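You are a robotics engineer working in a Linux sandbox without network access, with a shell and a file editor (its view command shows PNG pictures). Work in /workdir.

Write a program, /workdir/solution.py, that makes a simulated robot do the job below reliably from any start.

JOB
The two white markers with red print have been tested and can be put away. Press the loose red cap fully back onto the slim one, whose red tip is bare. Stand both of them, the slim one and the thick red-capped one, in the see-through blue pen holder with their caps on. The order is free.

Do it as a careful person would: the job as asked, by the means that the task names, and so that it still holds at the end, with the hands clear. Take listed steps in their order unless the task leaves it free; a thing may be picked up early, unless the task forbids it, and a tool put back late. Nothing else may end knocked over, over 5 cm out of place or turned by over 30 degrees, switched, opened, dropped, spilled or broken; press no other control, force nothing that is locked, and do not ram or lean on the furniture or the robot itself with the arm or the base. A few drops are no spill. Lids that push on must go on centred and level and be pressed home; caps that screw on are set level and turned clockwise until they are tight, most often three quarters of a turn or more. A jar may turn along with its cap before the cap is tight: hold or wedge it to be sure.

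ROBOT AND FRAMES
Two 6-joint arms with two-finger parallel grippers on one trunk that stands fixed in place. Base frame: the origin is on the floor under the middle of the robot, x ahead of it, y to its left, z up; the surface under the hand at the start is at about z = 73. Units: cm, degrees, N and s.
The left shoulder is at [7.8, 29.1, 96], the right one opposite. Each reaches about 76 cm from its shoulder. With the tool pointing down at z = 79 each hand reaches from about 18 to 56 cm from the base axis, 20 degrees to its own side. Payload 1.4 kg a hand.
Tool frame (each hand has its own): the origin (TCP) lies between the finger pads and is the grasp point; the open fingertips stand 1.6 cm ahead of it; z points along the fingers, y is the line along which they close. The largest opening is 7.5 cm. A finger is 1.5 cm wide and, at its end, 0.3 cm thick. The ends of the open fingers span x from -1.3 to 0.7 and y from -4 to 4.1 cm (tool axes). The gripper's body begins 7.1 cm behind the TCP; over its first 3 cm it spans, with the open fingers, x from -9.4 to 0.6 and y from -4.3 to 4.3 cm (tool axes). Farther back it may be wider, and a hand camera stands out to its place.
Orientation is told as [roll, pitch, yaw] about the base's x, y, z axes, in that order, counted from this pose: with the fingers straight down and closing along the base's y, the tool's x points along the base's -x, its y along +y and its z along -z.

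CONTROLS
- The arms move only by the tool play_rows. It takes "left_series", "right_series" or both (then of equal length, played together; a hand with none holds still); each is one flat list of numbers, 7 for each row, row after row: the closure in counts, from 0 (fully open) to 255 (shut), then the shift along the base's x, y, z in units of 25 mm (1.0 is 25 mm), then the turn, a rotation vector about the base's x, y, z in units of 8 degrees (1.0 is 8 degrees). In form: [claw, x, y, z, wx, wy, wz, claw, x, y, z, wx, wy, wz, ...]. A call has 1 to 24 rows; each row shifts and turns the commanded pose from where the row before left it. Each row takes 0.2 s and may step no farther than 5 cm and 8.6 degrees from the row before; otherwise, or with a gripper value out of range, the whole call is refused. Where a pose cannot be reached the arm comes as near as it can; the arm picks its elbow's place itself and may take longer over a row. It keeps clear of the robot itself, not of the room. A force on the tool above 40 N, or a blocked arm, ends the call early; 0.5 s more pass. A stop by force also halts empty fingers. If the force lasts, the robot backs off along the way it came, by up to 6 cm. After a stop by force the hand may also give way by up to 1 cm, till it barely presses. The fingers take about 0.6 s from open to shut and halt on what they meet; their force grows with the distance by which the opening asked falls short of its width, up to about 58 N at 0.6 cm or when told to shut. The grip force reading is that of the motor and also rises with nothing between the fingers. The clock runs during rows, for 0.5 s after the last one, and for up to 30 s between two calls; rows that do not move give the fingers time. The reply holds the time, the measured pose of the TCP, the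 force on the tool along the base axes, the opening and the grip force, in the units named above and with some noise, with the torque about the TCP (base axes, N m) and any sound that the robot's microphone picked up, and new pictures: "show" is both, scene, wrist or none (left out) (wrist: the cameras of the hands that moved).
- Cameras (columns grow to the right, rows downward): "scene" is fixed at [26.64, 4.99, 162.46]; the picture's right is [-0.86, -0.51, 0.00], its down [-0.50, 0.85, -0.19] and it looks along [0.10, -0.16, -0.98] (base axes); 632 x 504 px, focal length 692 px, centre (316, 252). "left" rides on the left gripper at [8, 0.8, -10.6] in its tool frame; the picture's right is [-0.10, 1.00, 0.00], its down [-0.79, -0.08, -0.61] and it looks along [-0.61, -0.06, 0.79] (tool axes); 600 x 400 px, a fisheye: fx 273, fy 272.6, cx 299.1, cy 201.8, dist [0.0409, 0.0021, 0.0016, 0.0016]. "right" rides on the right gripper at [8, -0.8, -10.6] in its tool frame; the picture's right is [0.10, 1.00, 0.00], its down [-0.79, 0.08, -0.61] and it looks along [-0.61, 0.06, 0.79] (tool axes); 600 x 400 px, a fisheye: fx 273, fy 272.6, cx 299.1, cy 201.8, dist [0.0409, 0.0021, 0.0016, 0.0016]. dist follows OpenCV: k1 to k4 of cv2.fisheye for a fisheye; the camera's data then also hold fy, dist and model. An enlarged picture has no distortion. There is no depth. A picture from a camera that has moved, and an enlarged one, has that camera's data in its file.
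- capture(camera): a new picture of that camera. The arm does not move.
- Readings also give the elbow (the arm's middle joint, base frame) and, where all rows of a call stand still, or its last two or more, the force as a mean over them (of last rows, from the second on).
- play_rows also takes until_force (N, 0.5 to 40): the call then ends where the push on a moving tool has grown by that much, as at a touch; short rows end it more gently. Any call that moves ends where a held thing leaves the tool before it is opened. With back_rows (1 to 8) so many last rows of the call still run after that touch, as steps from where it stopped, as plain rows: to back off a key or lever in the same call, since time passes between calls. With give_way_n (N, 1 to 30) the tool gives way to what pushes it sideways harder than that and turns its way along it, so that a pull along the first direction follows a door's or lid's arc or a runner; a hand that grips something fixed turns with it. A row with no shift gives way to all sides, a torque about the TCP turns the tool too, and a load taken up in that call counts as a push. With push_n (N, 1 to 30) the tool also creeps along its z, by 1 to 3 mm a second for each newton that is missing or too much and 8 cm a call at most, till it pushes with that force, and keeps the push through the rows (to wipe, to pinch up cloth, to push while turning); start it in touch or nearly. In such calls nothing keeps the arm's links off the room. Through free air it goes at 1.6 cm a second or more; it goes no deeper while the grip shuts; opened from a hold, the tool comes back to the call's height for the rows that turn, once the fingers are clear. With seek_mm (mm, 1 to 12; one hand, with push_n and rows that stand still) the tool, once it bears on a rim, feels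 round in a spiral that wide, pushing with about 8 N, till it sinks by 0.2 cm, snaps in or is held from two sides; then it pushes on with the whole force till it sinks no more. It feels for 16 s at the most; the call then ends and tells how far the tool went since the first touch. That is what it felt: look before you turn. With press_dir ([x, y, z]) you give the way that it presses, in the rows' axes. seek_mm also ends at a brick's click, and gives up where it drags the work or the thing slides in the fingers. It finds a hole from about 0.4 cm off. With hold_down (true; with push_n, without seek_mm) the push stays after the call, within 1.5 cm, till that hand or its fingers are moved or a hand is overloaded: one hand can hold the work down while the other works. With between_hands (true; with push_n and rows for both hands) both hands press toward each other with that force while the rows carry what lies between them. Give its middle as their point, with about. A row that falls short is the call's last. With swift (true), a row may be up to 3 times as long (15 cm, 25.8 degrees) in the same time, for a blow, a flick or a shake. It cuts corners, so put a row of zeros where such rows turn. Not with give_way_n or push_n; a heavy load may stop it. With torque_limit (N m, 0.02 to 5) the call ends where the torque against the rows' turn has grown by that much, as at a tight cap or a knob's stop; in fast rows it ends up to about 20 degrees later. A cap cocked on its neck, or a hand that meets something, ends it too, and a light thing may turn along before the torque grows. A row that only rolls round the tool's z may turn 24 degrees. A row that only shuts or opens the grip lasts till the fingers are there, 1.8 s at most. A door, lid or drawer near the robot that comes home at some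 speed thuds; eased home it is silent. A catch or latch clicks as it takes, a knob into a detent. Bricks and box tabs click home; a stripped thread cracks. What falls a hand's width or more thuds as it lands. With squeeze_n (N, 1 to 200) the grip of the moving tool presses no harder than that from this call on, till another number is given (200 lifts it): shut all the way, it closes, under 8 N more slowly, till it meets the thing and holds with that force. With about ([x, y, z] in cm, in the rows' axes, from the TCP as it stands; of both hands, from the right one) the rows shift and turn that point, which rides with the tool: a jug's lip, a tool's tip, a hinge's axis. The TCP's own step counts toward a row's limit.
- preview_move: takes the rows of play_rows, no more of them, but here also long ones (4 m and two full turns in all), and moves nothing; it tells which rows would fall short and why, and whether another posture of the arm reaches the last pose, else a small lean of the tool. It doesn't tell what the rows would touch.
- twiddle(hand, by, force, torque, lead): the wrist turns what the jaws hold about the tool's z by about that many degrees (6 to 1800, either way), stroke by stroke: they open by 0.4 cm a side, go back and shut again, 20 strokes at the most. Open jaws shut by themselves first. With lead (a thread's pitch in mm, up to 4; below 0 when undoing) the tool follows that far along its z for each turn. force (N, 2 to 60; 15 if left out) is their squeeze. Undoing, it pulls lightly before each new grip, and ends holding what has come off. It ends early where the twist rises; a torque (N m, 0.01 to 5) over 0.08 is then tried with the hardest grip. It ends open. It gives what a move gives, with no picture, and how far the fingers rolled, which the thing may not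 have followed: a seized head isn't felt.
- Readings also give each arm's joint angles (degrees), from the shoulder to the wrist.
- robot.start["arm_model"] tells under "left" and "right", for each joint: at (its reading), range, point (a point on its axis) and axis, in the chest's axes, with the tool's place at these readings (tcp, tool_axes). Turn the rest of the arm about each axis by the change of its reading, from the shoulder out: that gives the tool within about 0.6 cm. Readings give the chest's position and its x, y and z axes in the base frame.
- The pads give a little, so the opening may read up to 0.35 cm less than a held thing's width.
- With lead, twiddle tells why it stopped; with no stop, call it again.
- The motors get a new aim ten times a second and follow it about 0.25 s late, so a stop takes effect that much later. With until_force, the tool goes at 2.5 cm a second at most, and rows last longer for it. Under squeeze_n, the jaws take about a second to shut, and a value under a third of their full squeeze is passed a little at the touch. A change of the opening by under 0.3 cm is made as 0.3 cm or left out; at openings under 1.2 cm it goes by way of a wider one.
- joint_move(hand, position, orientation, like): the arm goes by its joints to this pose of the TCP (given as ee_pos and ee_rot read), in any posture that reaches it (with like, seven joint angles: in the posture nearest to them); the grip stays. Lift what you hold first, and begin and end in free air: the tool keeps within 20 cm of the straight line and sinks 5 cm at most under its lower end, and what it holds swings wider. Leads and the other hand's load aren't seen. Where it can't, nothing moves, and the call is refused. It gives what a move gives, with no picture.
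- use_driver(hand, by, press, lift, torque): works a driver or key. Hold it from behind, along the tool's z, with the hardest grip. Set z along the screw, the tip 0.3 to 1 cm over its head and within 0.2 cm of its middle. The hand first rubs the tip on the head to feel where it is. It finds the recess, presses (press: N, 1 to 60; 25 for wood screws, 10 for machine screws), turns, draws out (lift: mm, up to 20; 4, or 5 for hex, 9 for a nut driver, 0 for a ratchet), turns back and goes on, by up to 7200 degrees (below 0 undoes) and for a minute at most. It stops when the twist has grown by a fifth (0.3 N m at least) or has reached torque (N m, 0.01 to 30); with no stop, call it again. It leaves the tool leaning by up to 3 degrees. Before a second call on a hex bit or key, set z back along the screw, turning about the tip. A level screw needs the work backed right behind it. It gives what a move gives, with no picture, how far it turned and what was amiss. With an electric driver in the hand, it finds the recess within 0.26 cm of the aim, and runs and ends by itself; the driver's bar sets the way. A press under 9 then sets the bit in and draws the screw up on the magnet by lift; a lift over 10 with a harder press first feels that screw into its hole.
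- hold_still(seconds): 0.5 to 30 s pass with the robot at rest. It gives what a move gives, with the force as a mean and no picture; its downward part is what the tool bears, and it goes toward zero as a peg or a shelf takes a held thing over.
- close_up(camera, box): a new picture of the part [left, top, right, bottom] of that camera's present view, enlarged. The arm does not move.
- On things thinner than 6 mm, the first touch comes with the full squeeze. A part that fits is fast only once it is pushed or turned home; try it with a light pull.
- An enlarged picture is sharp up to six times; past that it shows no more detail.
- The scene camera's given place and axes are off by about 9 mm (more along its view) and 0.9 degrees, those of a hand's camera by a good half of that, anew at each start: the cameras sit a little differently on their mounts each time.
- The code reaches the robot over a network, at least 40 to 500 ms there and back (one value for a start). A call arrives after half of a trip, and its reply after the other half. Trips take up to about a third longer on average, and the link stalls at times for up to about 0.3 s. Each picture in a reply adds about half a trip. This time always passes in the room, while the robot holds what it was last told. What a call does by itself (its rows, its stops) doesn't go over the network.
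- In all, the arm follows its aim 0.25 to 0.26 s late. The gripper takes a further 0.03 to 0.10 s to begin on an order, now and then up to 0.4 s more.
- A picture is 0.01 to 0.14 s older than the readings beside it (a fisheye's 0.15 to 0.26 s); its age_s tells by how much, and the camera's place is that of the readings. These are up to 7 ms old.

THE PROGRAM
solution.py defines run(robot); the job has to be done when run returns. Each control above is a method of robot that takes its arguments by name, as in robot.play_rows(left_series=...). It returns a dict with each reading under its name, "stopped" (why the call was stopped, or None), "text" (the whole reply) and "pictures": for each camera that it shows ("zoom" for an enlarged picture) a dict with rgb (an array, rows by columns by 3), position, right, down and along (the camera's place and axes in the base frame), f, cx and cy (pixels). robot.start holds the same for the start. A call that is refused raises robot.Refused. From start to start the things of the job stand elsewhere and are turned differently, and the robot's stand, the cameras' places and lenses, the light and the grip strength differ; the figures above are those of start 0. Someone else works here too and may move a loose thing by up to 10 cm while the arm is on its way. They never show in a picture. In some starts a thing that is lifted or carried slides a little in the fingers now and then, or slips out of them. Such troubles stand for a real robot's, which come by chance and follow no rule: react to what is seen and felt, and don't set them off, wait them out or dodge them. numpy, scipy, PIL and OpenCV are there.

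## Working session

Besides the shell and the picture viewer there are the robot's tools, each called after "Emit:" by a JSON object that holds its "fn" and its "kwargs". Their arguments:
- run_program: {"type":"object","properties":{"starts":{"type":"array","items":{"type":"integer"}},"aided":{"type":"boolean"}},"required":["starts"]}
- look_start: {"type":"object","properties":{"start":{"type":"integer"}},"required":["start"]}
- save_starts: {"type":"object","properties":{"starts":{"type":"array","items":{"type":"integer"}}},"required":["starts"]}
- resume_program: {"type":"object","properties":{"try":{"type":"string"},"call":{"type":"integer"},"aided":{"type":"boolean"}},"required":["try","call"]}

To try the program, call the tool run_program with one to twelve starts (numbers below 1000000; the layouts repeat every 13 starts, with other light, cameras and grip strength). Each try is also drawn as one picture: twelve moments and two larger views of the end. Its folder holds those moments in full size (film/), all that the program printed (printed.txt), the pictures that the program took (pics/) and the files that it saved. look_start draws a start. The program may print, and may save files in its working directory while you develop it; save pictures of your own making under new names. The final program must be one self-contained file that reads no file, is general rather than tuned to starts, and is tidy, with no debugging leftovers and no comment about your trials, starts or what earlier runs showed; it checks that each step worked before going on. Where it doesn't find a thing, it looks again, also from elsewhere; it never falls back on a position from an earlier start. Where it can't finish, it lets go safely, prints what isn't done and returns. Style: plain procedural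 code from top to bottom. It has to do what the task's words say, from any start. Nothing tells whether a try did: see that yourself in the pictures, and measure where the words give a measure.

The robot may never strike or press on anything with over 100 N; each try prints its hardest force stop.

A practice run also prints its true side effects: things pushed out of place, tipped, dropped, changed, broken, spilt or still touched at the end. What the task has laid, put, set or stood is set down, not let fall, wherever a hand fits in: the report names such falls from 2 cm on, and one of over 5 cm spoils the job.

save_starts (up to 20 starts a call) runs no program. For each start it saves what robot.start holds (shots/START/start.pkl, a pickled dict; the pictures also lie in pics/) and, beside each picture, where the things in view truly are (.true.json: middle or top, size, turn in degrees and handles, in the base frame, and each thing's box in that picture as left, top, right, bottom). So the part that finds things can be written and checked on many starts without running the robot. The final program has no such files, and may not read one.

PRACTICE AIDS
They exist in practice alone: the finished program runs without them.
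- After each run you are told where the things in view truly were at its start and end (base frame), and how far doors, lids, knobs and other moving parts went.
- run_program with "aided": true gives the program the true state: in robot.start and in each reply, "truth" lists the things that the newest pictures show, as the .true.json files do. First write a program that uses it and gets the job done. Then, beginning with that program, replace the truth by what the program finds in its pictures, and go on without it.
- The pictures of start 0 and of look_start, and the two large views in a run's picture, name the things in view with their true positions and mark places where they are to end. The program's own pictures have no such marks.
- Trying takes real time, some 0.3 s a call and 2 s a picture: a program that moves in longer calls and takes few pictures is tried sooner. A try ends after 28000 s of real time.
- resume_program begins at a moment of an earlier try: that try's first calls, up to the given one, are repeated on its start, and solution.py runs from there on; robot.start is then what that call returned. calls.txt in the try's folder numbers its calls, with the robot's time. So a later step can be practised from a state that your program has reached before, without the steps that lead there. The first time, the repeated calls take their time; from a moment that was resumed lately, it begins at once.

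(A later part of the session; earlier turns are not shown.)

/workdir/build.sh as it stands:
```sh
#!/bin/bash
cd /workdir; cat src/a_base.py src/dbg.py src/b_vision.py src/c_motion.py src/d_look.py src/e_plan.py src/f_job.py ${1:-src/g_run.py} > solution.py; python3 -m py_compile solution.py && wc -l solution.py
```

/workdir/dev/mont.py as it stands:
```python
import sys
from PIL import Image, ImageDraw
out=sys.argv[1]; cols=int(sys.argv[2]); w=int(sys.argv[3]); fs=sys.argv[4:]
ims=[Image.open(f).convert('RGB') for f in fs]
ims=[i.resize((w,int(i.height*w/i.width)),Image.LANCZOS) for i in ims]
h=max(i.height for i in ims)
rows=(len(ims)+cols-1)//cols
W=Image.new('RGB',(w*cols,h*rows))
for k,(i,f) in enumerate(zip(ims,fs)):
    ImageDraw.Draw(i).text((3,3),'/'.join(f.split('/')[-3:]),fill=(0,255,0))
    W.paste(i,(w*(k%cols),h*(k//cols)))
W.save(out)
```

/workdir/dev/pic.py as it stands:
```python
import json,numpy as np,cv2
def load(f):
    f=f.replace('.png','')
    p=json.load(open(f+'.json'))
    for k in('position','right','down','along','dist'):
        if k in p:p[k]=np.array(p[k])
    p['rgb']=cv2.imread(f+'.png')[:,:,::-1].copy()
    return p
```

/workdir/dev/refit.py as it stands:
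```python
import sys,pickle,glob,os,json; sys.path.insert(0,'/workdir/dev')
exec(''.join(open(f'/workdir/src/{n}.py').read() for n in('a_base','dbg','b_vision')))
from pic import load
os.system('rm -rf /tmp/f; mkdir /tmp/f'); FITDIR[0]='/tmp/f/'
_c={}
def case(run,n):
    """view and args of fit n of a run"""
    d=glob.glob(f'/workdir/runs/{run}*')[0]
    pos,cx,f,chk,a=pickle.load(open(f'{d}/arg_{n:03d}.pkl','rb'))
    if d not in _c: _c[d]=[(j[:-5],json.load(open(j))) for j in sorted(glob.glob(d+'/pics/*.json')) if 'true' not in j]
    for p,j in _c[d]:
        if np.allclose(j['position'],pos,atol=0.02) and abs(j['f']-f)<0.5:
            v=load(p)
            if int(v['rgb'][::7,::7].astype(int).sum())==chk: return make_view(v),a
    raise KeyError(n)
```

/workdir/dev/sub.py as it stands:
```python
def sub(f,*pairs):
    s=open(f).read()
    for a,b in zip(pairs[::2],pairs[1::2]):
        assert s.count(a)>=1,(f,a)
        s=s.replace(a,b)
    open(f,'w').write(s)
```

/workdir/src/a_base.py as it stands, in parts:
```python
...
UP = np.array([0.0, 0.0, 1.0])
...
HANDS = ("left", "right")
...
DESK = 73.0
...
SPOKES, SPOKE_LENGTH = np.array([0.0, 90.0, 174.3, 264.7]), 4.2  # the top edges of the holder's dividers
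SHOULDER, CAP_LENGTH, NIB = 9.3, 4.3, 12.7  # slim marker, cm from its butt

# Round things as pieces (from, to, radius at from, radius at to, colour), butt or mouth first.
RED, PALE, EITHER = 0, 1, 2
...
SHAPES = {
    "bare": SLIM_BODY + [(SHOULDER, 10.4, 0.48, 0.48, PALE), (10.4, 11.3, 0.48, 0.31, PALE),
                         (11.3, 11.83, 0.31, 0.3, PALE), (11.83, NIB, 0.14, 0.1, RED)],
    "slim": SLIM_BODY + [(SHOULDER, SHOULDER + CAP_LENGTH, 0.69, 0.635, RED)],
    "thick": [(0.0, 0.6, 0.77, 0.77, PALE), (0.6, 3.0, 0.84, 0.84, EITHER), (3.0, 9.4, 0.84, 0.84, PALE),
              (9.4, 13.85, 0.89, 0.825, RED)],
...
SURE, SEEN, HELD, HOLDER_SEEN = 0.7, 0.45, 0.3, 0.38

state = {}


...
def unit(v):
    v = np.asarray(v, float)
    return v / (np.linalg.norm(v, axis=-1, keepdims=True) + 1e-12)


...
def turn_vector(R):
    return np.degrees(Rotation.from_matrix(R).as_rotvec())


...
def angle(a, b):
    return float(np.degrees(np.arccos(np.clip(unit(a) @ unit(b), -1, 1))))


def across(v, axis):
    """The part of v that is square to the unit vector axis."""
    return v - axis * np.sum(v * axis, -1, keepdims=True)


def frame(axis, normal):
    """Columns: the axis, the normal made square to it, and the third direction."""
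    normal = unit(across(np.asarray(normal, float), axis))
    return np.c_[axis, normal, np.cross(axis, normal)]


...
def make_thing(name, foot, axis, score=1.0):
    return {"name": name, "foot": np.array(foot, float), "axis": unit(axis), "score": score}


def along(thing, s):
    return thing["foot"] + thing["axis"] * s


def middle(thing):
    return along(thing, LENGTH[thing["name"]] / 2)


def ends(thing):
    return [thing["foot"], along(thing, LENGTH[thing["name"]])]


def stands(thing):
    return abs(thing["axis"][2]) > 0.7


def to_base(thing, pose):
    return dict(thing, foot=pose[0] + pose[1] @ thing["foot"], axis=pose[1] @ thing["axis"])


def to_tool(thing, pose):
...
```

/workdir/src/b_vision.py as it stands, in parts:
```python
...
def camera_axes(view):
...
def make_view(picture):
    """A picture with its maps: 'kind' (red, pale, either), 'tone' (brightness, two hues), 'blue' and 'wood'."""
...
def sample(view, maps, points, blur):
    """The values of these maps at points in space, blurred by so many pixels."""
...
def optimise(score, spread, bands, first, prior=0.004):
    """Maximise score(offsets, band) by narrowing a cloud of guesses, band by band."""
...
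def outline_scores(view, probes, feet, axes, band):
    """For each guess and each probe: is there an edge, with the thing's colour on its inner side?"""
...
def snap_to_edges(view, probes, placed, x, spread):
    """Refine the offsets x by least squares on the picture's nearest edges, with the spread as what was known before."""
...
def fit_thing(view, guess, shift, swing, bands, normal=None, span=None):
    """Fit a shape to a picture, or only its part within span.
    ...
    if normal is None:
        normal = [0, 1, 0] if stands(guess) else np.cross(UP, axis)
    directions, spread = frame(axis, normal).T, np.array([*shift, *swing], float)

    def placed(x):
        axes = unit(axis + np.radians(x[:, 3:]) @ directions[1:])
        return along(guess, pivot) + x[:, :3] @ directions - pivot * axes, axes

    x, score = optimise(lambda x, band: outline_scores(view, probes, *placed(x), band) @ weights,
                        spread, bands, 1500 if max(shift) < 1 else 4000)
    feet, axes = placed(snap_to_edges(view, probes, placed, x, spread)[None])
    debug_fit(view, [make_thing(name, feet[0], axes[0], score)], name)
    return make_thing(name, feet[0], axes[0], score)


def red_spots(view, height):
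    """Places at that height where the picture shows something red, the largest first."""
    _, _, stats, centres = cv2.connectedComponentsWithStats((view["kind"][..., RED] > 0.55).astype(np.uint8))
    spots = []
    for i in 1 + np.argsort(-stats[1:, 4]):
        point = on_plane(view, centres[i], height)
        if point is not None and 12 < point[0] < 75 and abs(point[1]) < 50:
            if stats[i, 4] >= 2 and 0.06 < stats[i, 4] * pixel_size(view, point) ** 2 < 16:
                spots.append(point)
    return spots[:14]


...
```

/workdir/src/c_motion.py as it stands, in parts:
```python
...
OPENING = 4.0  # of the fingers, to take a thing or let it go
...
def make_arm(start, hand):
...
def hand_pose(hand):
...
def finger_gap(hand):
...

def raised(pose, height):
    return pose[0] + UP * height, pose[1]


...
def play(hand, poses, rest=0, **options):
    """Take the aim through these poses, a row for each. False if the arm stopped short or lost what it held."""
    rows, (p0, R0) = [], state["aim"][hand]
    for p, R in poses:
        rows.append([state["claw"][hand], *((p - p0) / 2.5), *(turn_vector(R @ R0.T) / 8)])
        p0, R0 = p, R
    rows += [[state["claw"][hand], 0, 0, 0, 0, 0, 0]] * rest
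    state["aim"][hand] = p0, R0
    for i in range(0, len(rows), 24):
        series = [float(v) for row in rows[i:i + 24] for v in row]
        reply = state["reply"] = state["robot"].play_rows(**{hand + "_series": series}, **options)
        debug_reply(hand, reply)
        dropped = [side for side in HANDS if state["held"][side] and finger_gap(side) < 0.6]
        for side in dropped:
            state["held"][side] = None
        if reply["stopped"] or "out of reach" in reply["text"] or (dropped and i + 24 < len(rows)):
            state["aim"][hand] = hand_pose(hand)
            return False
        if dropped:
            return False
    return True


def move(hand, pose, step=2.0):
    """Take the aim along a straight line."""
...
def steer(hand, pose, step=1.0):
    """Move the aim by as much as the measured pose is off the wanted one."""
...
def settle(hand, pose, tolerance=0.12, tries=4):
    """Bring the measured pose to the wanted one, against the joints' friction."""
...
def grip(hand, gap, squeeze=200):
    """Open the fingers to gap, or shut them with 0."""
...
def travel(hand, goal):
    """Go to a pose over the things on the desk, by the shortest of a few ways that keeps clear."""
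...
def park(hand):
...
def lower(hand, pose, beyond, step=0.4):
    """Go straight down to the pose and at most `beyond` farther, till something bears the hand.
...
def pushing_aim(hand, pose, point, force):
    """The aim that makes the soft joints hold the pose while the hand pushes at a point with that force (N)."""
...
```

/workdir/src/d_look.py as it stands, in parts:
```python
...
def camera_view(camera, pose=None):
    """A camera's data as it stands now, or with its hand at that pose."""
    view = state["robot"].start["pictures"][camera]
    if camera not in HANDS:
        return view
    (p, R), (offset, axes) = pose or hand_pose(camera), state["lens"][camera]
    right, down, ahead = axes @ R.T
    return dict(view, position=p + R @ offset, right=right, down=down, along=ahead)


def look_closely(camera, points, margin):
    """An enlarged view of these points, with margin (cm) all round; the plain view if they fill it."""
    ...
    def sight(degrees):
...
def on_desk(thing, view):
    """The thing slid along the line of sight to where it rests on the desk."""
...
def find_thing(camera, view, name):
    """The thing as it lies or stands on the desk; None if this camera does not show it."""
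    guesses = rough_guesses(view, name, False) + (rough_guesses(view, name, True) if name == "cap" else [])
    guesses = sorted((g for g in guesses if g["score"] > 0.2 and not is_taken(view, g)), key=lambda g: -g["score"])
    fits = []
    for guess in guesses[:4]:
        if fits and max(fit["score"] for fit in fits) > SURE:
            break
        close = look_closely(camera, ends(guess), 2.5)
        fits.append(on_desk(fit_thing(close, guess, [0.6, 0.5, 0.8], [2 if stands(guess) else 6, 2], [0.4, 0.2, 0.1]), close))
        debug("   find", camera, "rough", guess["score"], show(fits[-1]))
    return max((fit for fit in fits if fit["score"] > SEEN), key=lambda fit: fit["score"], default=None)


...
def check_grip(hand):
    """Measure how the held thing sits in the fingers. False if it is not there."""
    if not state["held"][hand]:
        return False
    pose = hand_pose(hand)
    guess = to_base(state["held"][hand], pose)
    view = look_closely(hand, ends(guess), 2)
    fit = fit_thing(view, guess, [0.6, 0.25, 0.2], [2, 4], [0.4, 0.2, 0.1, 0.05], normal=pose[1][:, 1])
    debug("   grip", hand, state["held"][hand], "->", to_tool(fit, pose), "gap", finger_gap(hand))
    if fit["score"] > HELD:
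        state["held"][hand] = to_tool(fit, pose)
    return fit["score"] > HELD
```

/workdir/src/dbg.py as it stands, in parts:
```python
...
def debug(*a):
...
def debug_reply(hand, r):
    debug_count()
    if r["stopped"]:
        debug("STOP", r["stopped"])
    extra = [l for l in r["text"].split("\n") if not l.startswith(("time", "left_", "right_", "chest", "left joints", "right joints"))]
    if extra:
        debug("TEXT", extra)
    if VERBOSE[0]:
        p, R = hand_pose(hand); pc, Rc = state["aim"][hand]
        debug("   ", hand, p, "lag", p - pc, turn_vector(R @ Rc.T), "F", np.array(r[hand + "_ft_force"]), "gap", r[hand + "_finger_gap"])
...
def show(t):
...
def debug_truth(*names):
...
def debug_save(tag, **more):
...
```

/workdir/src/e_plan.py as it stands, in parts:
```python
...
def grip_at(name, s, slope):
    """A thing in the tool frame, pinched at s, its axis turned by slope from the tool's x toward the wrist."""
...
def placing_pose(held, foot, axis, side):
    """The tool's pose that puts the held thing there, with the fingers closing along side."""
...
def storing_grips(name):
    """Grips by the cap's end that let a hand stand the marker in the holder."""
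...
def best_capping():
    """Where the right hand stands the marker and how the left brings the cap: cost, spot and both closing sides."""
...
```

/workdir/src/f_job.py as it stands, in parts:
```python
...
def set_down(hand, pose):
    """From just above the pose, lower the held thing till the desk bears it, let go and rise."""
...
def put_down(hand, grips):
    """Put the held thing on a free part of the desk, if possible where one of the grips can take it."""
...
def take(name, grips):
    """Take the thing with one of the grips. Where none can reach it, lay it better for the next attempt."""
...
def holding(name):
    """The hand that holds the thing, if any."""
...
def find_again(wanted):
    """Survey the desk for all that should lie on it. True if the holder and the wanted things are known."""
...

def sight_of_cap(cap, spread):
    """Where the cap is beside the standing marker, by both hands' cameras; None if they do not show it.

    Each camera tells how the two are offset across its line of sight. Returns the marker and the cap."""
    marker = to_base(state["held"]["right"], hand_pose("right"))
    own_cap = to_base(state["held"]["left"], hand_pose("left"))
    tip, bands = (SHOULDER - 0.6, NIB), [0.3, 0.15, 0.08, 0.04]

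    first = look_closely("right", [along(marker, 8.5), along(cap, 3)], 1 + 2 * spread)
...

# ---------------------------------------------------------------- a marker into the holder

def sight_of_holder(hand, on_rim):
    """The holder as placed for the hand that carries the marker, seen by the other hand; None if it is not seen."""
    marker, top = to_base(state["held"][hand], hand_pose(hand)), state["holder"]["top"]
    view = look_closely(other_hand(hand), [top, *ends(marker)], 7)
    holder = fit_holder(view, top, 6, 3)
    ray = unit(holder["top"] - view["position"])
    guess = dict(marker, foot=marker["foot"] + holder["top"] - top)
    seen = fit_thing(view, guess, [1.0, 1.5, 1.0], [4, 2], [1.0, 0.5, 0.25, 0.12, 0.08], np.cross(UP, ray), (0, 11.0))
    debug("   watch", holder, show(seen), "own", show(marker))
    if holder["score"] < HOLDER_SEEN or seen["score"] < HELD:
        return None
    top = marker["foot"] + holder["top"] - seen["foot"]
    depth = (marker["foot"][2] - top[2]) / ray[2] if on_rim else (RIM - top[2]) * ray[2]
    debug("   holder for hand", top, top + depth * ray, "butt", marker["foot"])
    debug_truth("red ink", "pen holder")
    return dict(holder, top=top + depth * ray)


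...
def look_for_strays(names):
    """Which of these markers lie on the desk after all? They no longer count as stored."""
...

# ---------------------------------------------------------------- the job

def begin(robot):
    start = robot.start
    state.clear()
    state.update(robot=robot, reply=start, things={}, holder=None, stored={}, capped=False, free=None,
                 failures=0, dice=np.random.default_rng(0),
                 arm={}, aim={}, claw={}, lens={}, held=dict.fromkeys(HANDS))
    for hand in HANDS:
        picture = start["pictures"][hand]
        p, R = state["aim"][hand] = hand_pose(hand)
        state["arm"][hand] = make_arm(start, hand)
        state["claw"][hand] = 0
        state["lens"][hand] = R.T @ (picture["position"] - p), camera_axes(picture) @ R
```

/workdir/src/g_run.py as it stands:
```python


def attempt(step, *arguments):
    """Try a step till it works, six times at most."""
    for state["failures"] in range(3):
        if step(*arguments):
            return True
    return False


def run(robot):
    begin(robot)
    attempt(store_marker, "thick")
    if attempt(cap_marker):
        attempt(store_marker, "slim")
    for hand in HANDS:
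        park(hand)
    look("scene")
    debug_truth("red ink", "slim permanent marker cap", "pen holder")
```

View /workdir/dev/a.png

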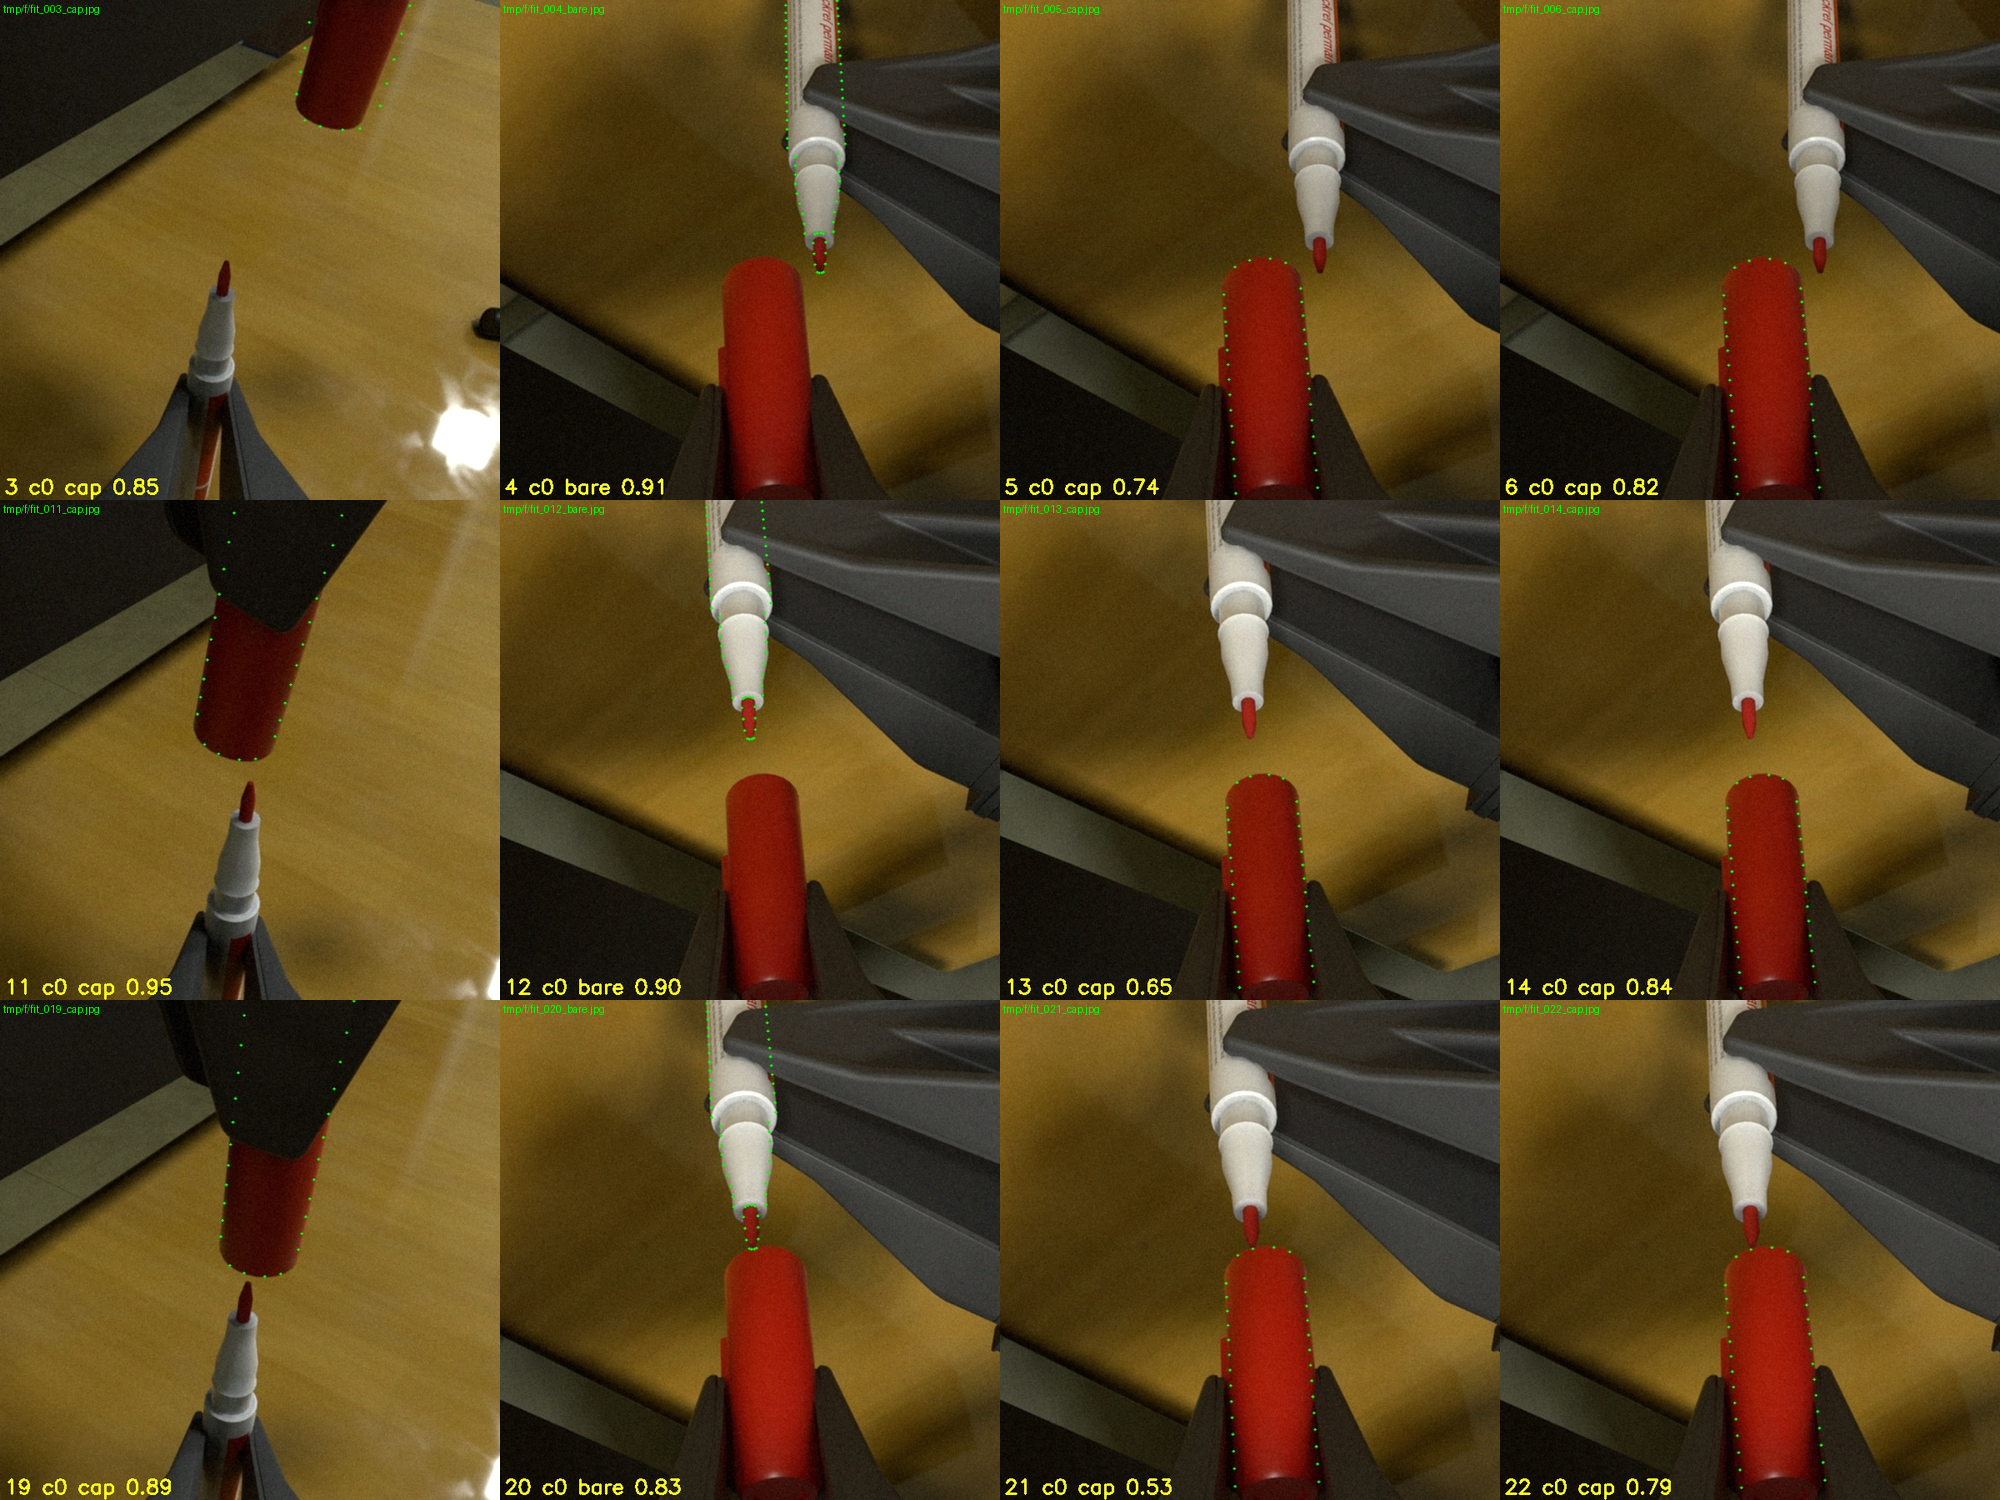

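```bash
cd /workdir && cat > /tmp/ed.py <<'EOF'
import sys; sys.path.insert(0,'dev')
from sub import sub
sub('src/b_vision.py',
'''    x, score = optimise(lambda x, band: outline_scores(view, probes, *placed(x), band) @ weights,
                        spread, bands, 1500 if max(shift) < 1 else 4000)
    feet, axes = placed(snap_to_edges(view, probes, placed, x, spread)[None])
''','''    def scores(x, band):
        return outline_scores(view, probes, *placed(x), band) @ weights

    x, score = optimise(scores, spread, bands, 1500 if max(shift) < 1 else 4000)
    snapped = snap_to_edges(view, probes, placed, x, spread)[None]
    feet, axes = placed(snapped if scores(snapped, bands[-1])[0] > 0.75 * score else x[None])
''',
'''def red_spots(view, height):''','''def mouth_first(view, cap):
    """The lying cap with its axis from the wider end, its mouth, to the closed one."""
    sideways = unit(np.cross(cap["axis"], middle(cap) - view["position"]))
    radii = np.linspace(0.45, 0.85, 41)
    widths = []
    for stations in (np.linspace(0.1, 0.25, 5), CAP_LENGTH - np.linspace(0.1, 0.25, 5)):
        lines = [along(cap, stations[:, None, None]) + side * sideways * radii[:, None] for side in (-1, 1)]
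        slopes = [np.linalg.norm(np.gradient(sample(view, ["tone"], line, 1)[0][..., 1:].mean(0), axis=0), axis=-1) for line in lines]
        widths.append(sum(radii[np.argmax(slope)] for slope in slopes))
    debug("   widths", widths)
    return cap if widths[0] >= widths[1] else dict(cap, foot=along(cap, CAP_LENGTH), axis=-cap["axis"])


def red_spots(view, height):''')
sub('src/d_look.py',
'''state["robot"].start["pictures"][camera]''','''state["cameras"][camera]''',
'''        fits.append(on_desk(fit_thing(close, guess, [0.6, 0.5, 0.8], [2 if stands(guess) else 6, 2], [0.4, 0.2, 0.1]), close))
''','''        fit = fit_thing(close, guess, [0.6, 0.5, 0.8], [2 if stands(guess) else 6, 2], [0.4, 0.2, 0.1])
        fits.append(on_desk(mouth_first(close, fit) if name == "cap" and not stands(fit) else fit, close))
''',
'''[0.6, 0.25, 0.2], [2, 4],''','''[0.6, 0.25, 0.2], [1.5, 3],''')
sub('src/c_motion.py',
'''    state["aim"][hand] = p0, R0
    for i in range(0, len(rows), 24):''','''    for i in range(0, len(rows), 24):''',
'''        debug_reply(hand, reply)
        dropped = [side for side in HANDS if state["held"][side] and finger_gap(side) < 0.6]
        for side in dropped:
            state["held"][side] = None
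        if reply["stopped"] or "out of reach" in reply["text"] or (dropped and i + 24 < len(rows)):
            state["aim"][hand] = hand_pose(hand)
            return False
        if dropped:
''','''        state["snapped"] |= "snap" in reply["text"]
        state["aim"][hand] = poses[min(i + 24, len(poses)) - 1] if poses else (p0, R0)
        debug_reply(hand, reply)
        dropped = [side for side in HANDS if state["held"][side] and finger_gap(side) < 0.6]
        for side in dropped:
            state["held"][side] = None
            debug("DROPPED", side)
        if reply["stopped"] or "out of reach" in reply["text"]:
            state["aim"][hand] = hand_pose(hand)
            return False
        if dropped:
''')
s=open('src/f_job.py').read()
a=s.index('def sight_of_cap'); b=s.index('# ---------------------------------------------------------------- a marker into the holder')
new='''def take_marker_and_cap():
    """The cap into the left hand and the bare marker into the right."""
    if not find_again(["bare", "cap"]):
        return False
    if not holding("cap"):
        holds = [(2.6, 112), (2.6, 118)] if stands(state["things"]["cap"]) else [(3.0, 20), (3.0, 28)]
        if not take("cap", [(0.3 * i, "left", grip_at("cap", *hold)) for i, hold in enumerate(holds)]):
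            return False
        park("left")
    if not holding("bare"):
        take("bare", [(0.0, "right", grip_at("bare", 7.5, 20))])
    return holding("cap") == "left" and holding("bare") == "right"


def stand_marker(spot, side):
    """Stand the bare marker on its butt, still in the right hand, so that the desk takes the push."""
    if not (travel("right", raised(placing_pose(state["held"]["right"], spot, UP, side), 3)) and check_grip("right")):
        return False
    pose = placing_pose(state["held"]["right"], spot, UP, side)
    height = lower("right", pose, 1.5) if steer("right", raised(pose, 1.5)) else None
    debug("stand", height)
    return height is not None and abs(height) < 1.5


def bring_cap(side):
    """Bring the cap roughly over the nib, by the left hand's camera. Returns the marker as that camera has it."""
    marker = in_hand("right")
    pose = placing_pose(state["held"]["left"], along(marker, NIB + 3), UP, side)
    beyond = unit(across(-pose[1][:, 0], UP))  # from here the cap does not hide the nib from the camera
    if not (travel("left", (pose[0] + 1.2 * beyond, pose[1])) and check_grip("left")):
        return None
    view = look_closely("left", [along(marker, 8), along(marker, NIB)], 5)
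    normal = np.cross(UP, along(marker, NIB) - view["position"])
    marker = fit_thing(view, marker, [0.9, 1.6, 1.6], [4, 2], [0.9, 0.5, 0.25, 0.12, 0.06], normal, TIP)
    debug("   nib for left", show(marker), "for right", show(in_hand("right")))
    if marker["score"] < SEEN:
        return None
    pose = placing_pose(state["held"]["left"], along(marker, NIB + 2), UP, side)
    return marker if settle("left", pose, 0.3, 2) else None


def sight_of_cap(camera, marker, cap, spread):
    """The marker and the cap as that hand's camera sees them, and the camera's place; None if it does not.

    What the camera's own hand holds is well known; the other thing is searched within spread."""
    view = look_closely(camera, [along(marker, 8.5), along(cap, 3)], 1 + 2 * spread)
    normal = np.cross(UP, along(marker, NIB) - view["position"])
    own, foreign = ([0.2, 0.15, 0.1], [1.5, 1]), ([spread] * 3, [4, 2])
    bands = [0.5, 0.3, 0.15, 0.08, 0.04]
    marker = fit_thing(view, marker, *(own if camera == "right" else foreign), bands, normal, TIP)
    cap = fit_thing(view, cap, *(own if camera == "left" else foreign), bands, normal, (0, 1.9))
    debug("   sight", camera, show(marker), show(cap))
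    return (marker, cap, view["position"]) if min(marker["score"], cap["score"]) > SEEN else None


def cap_by_both(sights):
    """The cap beside the right camera's marker. Each camera tells how the two are offset across its line of sight."""
    rows, offsets, leans = [], [], []
    for camera, (marker, cap, eye) in sights.items():
        nib = along(marker, NIB)
        _, upward, sideways = frame(unit((nib if camera == "left" else cap["foot"]) - eye), UP).T
        rows += [sideways, 0.3 * upward]
        offsets += [row @ (cap["foot"] - nib) for row in rows[-2:]]
        leans.append(sideways @ (cap["axis"] - marker["axis"]))
    offset = np.linalg.lstsq(np.array(rows), np.array(offsets), rcond=None)[0]
    lean = np.linalg.lstsq(np.array(rows[::2]), np.array(leans), rcond=None)[0]
    debug("   offset", offset, "resid", np.array(rows) @ offset - offsets, "tilts", np.degrees(leans), "lean", np.degrees(lean))
    marker = sights["right"][0]
    return make_thing("cap", along(marker, NIB) + offset, marker["axis"] + lean)


def align_cap(marker_for_left, side):
    """Bring the cap's mouth just over the nib. Returns the left tool's pose for the cap home; None if it fails."""
    cap = in_hand("left")
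    cap["foot"] += along(in_hand("right"), NIB) - along(marker_for_left, NIB)
    for spread in (0.7, 0.35, 0.35, 0.35, 0.35, 0.35):
        sights = {"right": sight_of_cap("right", in_hand("right"), cap, spread),
                  "left": sight_of_cap("left", marker_for_left, in_hand("left"), 0.35)}
        if not all(sights.values()):
            return None
        marker, marker_for_left, cap = sights["right"][0], sights["left"][0], cap_by_both(sights)
        held = to_tool(cap, hand_pose("left"))
        offset = cap["foot"] - along(marker, NIB)
        miss, gap = np.linalg.norm(across(offset, marker["axis"])), offset @ marker["axis"]
        debug("align", "miss", miss, "gap", gap, "angle", angle(cap["axis"], marker["axis"]))
        debug_truth("red ink slim permanent marker", "slim permanent marker cap")
        if gap < 1.4 and miss < 0.25 and angle(cap["axis"], marker["axis"]) < 4:
            state["held"]["right"] = to_tool(marker, hand_pose("right"))
            return placing_pose(held, along(marker, SHOULDER), marker["axis"], side)
        if not settle("left", placing_pose(held, along(marker, NIB + 1), marker["axis"], side), 0.08):
            return None
        cap = to_base(held, hand_pose("left"))
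    return None


def slide_cap(home, axis):
    """Lower the cap along the marker's axis till something bears it. True if that is close to home."""
    free_lags = []
    for _ in range(20):
        before, (aim_p, aim_R) = hand_pose("left")[0], state["aim"]["left"]
        correction = np.clip(0.6 * across(home[0] - before, axis), -0.15, 0.15)
        if not move("left", (aim_p + correction - 0.4 * axis, aim_R)):
            return False
        place = hand_pose("left")[0]
        sunk, lag = (before - place) @ axis, (place - state["aim"]["left"][0]) @ axis
        debug("   slide", (place - home[0]) @ axis, across(place - home[0], axis), "lag", lag, "R", hand_pose("right")[0])
        if sunk > 0.24:
            free_lags.append(lag)
        if sunk < 0.16 and lag > max(0.7, np.median(free_lags or [0.25]) + 0.5):
            break
    return abs((hand_pose("left")[0] - home[0]) @ axis) < 1.4


def press_cap(axis):
    """Push the cap along the marker's axis, harder step by step till it is heard to snap, and ease off again."""
    start, mouth, drift = hand_pose("left"), in_hand("left")["foot"], np.zeros(3)
    for force in (8, 14, 20, 26, 32):
        offset = start[0] - hand_pose("left")[0]
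        drift += 0.5 * across(offset, axis)
        pose = start[0] + drift - axis * (offset @ axis), start[1]
        if state["snapped"] or not move("left", pushing_aim("left", pose, mouth, -force * axis), 1.0):
            break
        debug("   press", force, hand_pose("left")[0] - start[0], turn_vector(hand_pose("left")[1] @ start[1].T), "F", state["reply"]["left_ft_force"], "R", hand_pose("right")[0])
    debug_truth("red ink slim permanent marker", "slim permanent marker cap")
    move("left", start, 1.0)


def cap_on_marker():
    """The cap, if the right hand's camera shows it sitting on the marker that this hand holds."""
    marker = in_hand("right")
    guess = make_thing("cap", along(marker, SHOULDER + 0.3), marker["axis"])
    view = look_closely("right", [along(marker, 8), along(guess, CAP_LENGTH)], 1)
    normal = np.cross(UP, guess["foot"] - view["position"])
    cap = fit_thing(view, guess, [0.5, 0.1, 0.0], [2, 0], [0.4, 0.2, 0.1, 0.05], normal, (0, 1.2))
    debug("   seat", show(cap), (cap["foot"] - marker["foot"]) @ marker["axis"])
    return cap if cap["score"] > SEEN else None


def cap_marker():
    """One attempt to press the cap onto the slim marker and lay that down."""
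    plan = take_marker_and_cap() and best_capping()
    debug("capping", plan)
    if not plan:
        return False
    _, spot, marker_side, cap_side = plan
    if not stand_marker(spot, marker_side):
        return False
    debug_save("align", plan=plan)
    marker = bring_cap(cap_side)
    home = marker and align_cap(marker, cap_side)
    state["snapped"] = False
    if home and slide_cap(home, in_hand("right")["axis"]):
        press_cap(in_hand("right")["axis"])
    state["capped"] = bool(state["snapped"] and holding("bare") and cap_on_marker())
    if state["capped"]:
        state["held"] = {"left": None, "right": dict(state["held"]["right"], name="slim")}
        grip("left", OPENING)
    move("left", raised(hand_pose("left"), 5.5), 1.0)
    if state["capped"]:
        park("left")
        put_down("right", storing_grips("slim"))
    return state["capped"]


'''
s=s[:a]+new+s[b:]
a=s.index('# ---------------------------------------------------------------- the job')
s=s[:a].rstrip()+'\n'
open('src/f_job.py','w').write(s)
sub('src/f_job.py','to_base(state["held"][hand], hand_pose(hand))','in_hand(hand)')
sub('src/d_look.py','to_base(state["held"][hand], hand_pose(hand))','in_hand(hand)')
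sub('src/c_motion.py','''def raised(pose, height):''','''def in_hand(hand):
    """The held thing in the base frame."""
    return to_base(state["held"][hand], hand_pose(hand))


def raised(pose, height):''')
sub('src/a_base.py','''SHOULDER, CAP_LENGTH, NIB = 9.3, 4.3, 12.7  # slim marker, cm from its butt
''','''SHOULDER, CAP_LENGTH, NIB = 9.3, 4.3, 12.7  # slim marker, cm from its butt
TIP = (8.7, NIB)  # the part of it that stands out of the fingers
''')
open('src/g_run.py','w').write('''

# ---------------------------------------------------------------- the job

def begin(robot):
    start = robot.start
    state.clear()
    state.update(robot=robot, reply=start, cameras=start["pictures"], things={}, holder=None, free=None,
                 stored={}, capped=False, snapped=False, failures=0, dice=np.random.default_rng(0),
                 arm={}, aim={}, claw={}, lens={}, held=dict.fromkeys(HANDS))
    for hand in HANDS:
        picture = start["pictures"][hand]
        p, R = state["aim"][hand] = hand_pose(hand)
        state["arm"][hand] = make_arm(start, hand)
        state["claw"][hand] = 0
        state["lens"][hand] = R.T @ (picture["position"] - p), camera_axes(picture) @ R


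def attempt(tries, step, *arguments):
    """Try a step till it works, so many times at most."""
    for failures in range(tries):
        state["failures"] = failures
        try:
            if step(*arguments):
                return True
        except state["robot"].Refused as refusal:
            print("A call was refused:", refusal)
        debug("FAILED", step.__name__, arguments)
    return False


def empty_hands():
    """Put down what the hands still hold: on a free part of the desk, else right below."""
    for hand in HANDS:
        if state["held"][hand] and not attempt(3, put_down, hand, []):
            lowest = min(end[2] for end in ends(in_hand(hand)))
            set_down(hand, raised(hand_pose(hand), DESK + 0.5 - lowest))
        park(hand)


def run(robot):
    begin(robot)
    for _ in range(ROUNDS):
        if "thick" not in state["stored"]:
            attempt(TRIES, store_marker, "thick")
            empty_hands()
        if not state["capped"] and not attempt(TRIES, cap_marker):
            empty_hands()
        if state["capped"] and "slim" not in state["stored"]:
            attempt(TRIES, store_marker, "slim")
            empty_hands()
        look_for_strays(list(state["stored"]))
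        if len(state["stored"]) == 2:
            break
    debug_truth("red ink", "slim permanent marker cap", "pen holder")
    if not state["capped"]:
        print("Not done: the cap is not on the slim marker.")
    for name in ("thick", "slim"):
        if name not in state["stored"]:
            print(f"Not done: the {name} marker does not stand in the holder.")
''')
sub('src/a_base.py','state = {}\n','ROUNDS, TRIES = 1, 4  # through the whole job, and for each step in a round\n\nstate = {}\n')
sub('src/dbg.py','''    extra = [''','''    if state["calls"] == 1:
        debug("KEYS", list(r))
    extra = [''')
EOF
python3 /tmp/ed.py && ./build.sh && cat > dev/t6.py <<'EOF'
exec(open('/workdir/dev/refit.py').read())
state['reply']={'time':0}
v=make_view(load('runs/009_start3/pics/098_zoom'))
for ax in ([-.66,-.75,0],[.66,.75,0]):
    g=make_thing('cap',np.array([27.6,-2.7,75.2])-unit(ax)*2.15,ax)
    f=fit_thing(v,g,[.6,.5,.8],[6,2],[.4,.2,.1]); print(show(f),'->',show(mouth_first(v,f)))
# coarse nib search on the saved left views, from displaced guesses
rng=np.random.default_rng(1)
for n in (45,50):
    v,A=case('010',n); g=A[0]; ref=fit_thing(v,g,[.3,.5,.15],[5,3],[.3,.15,.08,.04],A[4],TIP)
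    for k in range(8):
        d=rng.normal(size=3)*[1.3,1.3,.6]
        f=fit_thing(v,dict(g,foot=g['foot']+d),[0.9,1.6,1.6],[4,2],[.9,.5,.25,.12,.06],A[4],TIP)
        print(n,d,'err',along(f,NIB)-along(ref,NIB),round(f['score'],2))
EOF
python3 dev/t6.py
```

```text
1533 solution.py
[0|0]    widths [(1.36), (1.19)]
cap mid [27.4  -2.73 74.78] axis [-0.66 -0.75 -0.02] score 0.95 -> cap mid [27.4  -2.73 74.78] axis [-0.66 -0.75 -0.02] score 0.95
[0|0]    widths [(1.2), (1.36)]
cap mid [27.39 -2.72 74.81] axis [0.68 0.73 0.01] score 0.91 -> cap mid [27.39 -2.72 74.81] axis [-0.68 -0.73 -0.01] score 0.91
45 [0.45 1.07 0.2 ] err [-0.72 -1.04 -1.1 ] 0.93
45 [-1.69  1.18  0.27] err [-0.82 -1.18 -1.25] 0.93
45 [-0.7   0.76  0.22] err [-0.8  -1.16 -1.23] 0.92
45 [0.38 0.04 0.33] err [-0.77 -1.1  -1.17] 0.91
45 [-0.96 -0.21 -0.29] err [-1.01 -1.46 -1.56] 0.93
45 [ 0.78  0.05 -0.18] err [-0.88 -1.28 -1.36] 0.93
45 [-1.02 -0.33  0.  ] err [-0.95 -1.37 -1.46] 0.93
45 [-0.36  1.68  0.6 ] err [-0.61 -0.87 -0.91] 0.94
50 [-3.52 -2.46 -0.1 ] err [-1.95 -2.48 -0.38] 0.2
50 [-0.55  0.28  0.13] err [-0.83 -1.2   0.86] 0.2
50 [ 2.75 -1.45 -0.23] err [-0.37 -0.47 -0.49] 0.91
50 [2.66 0.84 0.4 ] err [ 0.4  -0.45  2.07] 0.33
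50 [-0.67 -2.14  0.1 ] err [-1.1  -2.07  0.35] 0.2
50 [ 0.14 -1.6  -0.41] err [-0.55 -0.72 -0.75] 0.9
50 [-0.09 -1.23 -0.06] err [-0.46 -0.6  -0.62] 0.91
50 [ 0.12  0.05 -0.3 ] err [-0.42 -0.55 -0.57] 0.91
```

```bash
cd /workdir && python3 dev/mont.py dev/a.png 4 500 /tmp/f/fit_0{03,04,12,13,14,15,16,17}*
```

```text
(no output)
```

View /workdir/dev/a.png

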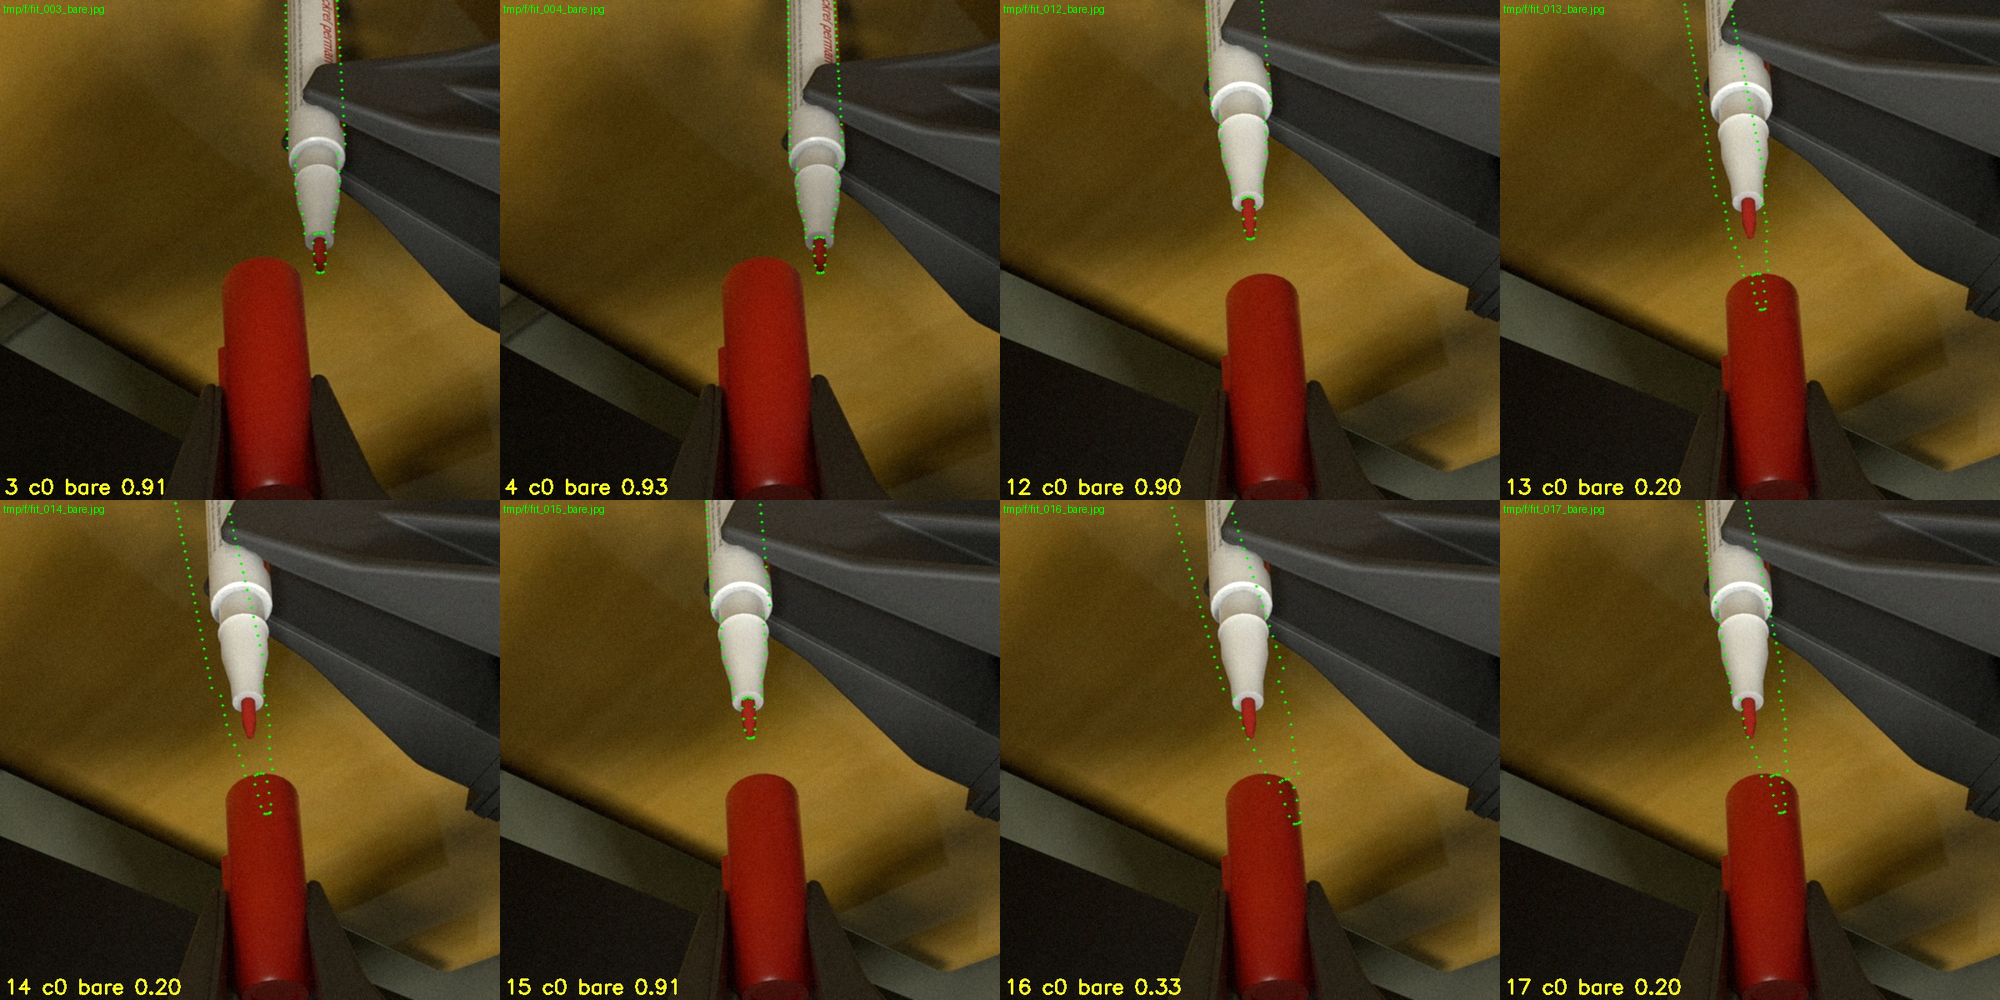

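```bash
cd /workdir && cat > dev/t6.py <<'EOF'
exec(open('/workdir/dev/refit.py').read())
state['reply']={'time':0}
def strip(v,t,s0,s1):
    n=unit(np.cross(t['axis'],along(t,(s0+s1)/2)-v['position']))
    S=np.arange(s0,s1,0.005); R=np.arange(-1,1,0.005)
    P=t['foot']+S[None,:,None]*t['axis']+R[:,None,None]*n
    im=np.clip(sample(v,['rgb'],P,0.1)[0]*130/v['level'],0,255).astype(np.uint8)[:,:,::-1].copy()
    for a,b,r0,r1,_ in SHAPES[t['name']]:
        for sg in(-1,1): cv2.line(im,(int((a-s0)*200),int(200+sg*r0*200)),(int((b-s0)*200),int(200+sg*r1*200)),(0,255,0),1)
    for s in np.arange(np.ceil(s0),s1,0.5): cv2.putText(im,str(s),(int((s-s0)*200),15),0,0.5,(255,255,0),1); cv2.line(im,(int((s-s0)*200),0),(int((s-s0)*200),40),(255,255,0),1)
    return im
ims=[]
for n in (6,18,23,24,47,52):
    v,A=case('010',n); f=fit_thing(v,*A); print(n,show(f),angle(f['axis'],along(f,11)-v['position'])); ims.append(strip(v,f,8.2,13.2))
cv2.imwrite('dev/a.png',np.vstack([np.hstack(ims[i:i+2]) for i in(0,2,4)]))
rng=np.random.default_rng(1)
for n in (45,50,55):
    v,A=case('010',n); g=A[0]; ref=fit_thing(v,g,[.3,.5,.15],[5,3],[.3,.15,.08,.04],A[4],TIP)
    for k in range(8):
        d=rng.normal(size=3)*[1.3,1.3,.6]
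        f=fit_thing(v,dict(g,foot=g['foot']+d),[0.9,1.6,1.6],[4,2],[.25,.15,.08,.05],A[4],TIP)
        print(n,d,'err',along(f,NIB)-along(ref,NIB),round(f['score'],2))
EOF
python3 dev/t6.py
```

```text
6 bare mid [ 40.72 -12.04  74.25] axis [-0.02 -1.    0.01] score 0.90 79.11601296189465
18 bare mid [ 40.72 -12.04  74.26] axis [-0.02 -1.    0.01] score 0.90 79.13462391496235
23 bare mid [ 39.8  -11.13  73.91] axis [ 0.   -1.   -0.01] score 0.94 120.43161195523352
24 bare mid [ 39.84 -11.26  73.85] axis [-0.   -1.   -0.01] score 0.90 126.14772046974682
47 bare mid [31.24 -3.67 79.68] axis [ 0.   -0.03  1.  ] score 0.78 134.72644961369454
52 bare mid [31.24 -3.66 79.69] axis [ 0.   -0.02  1.  ] score 0.77 134.59203449743296
45 [0.45 1.07 0.2 ] err [-0.72 -1.04 -1.1 ] 0.91
45 [-1.69  1.18  0.27] err [-0.82 -1.18 -1.25] 0.91
45 [-0.7   0.76  0.22] err [-0.8  -1.16 -1.23] 0.91
45 [0.38 0.04 0.33] err [-0.77 -1.11 -1.17] 0.91
45 [-0.96 -0.21 -0.29] err [-1.01 -1.46 -1.55] 0.9
45 [ 0.78  0.05 -0.18] err [-0.88 -1.28 -1.35] 0.91
45 [-1.02 -0.33  0.  ] err [-0.95 -1.38 -1.47] 0.9
45 [-0.36  1.68  0.6 ] err [-0.6  -0.87 -0.91] 0.91
50 [-3.52 -2.46 -0.1 ] err [-0.7  -0.92 -0.95] 0.92
50 [-0.55  0.28  0.13] err [-0.35 -0.46 -0.47] 0.93
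50 [ 2.75 -1.45 -0.23] err [-0.36 -0.47 -0.49] 0.93
50 [2.66 0.84 0.4 ] err [-0.05 -0.07 -0.06] 0.91
50 [-0.67 -2.14  0.1 ] err [-0.51 -0.66 -0.69] 0.92
50 [ 0.14 -1.6  -0.41] err [-0.55 -0.71 -0.74] 0.92
50 [-0.09 -1.23 -0.06] err [-0.46 -0.59 -0.62] 0.92
50 [ 0.12  0.05 -0.3 ] err [-0.42 -0.55 -0.57] 0.93
55 [0.77 1.16 0.19] err [0.02 0.02 0.04] 0.85
55 [-1.06  0.95 -0.3 ] err [-0.3 -0.4 -0.5] 0.85
55 [ 1.14 -1.39  0.55] err [-0.04 -0.06 -0.07] 0.85
55 [-0.03 -1.62 -0.19] err [-0.39 -0.52 -0.65] 0.85
55 [ 0.07  0.35 -0.59] err [-0.37 -0.48 -0.61] 0.85
55 [-1.44  0.26 -0.28] err [-0.37 -0.49 -0.61] 0.86
55 [ 0.31  0.99 -0.99] err [-0.43 -0.57 -0.72] 0.86
55 [ 0.33  1.59 -0.18] err [-0.11 -0.15 -0.19] 0.85
```

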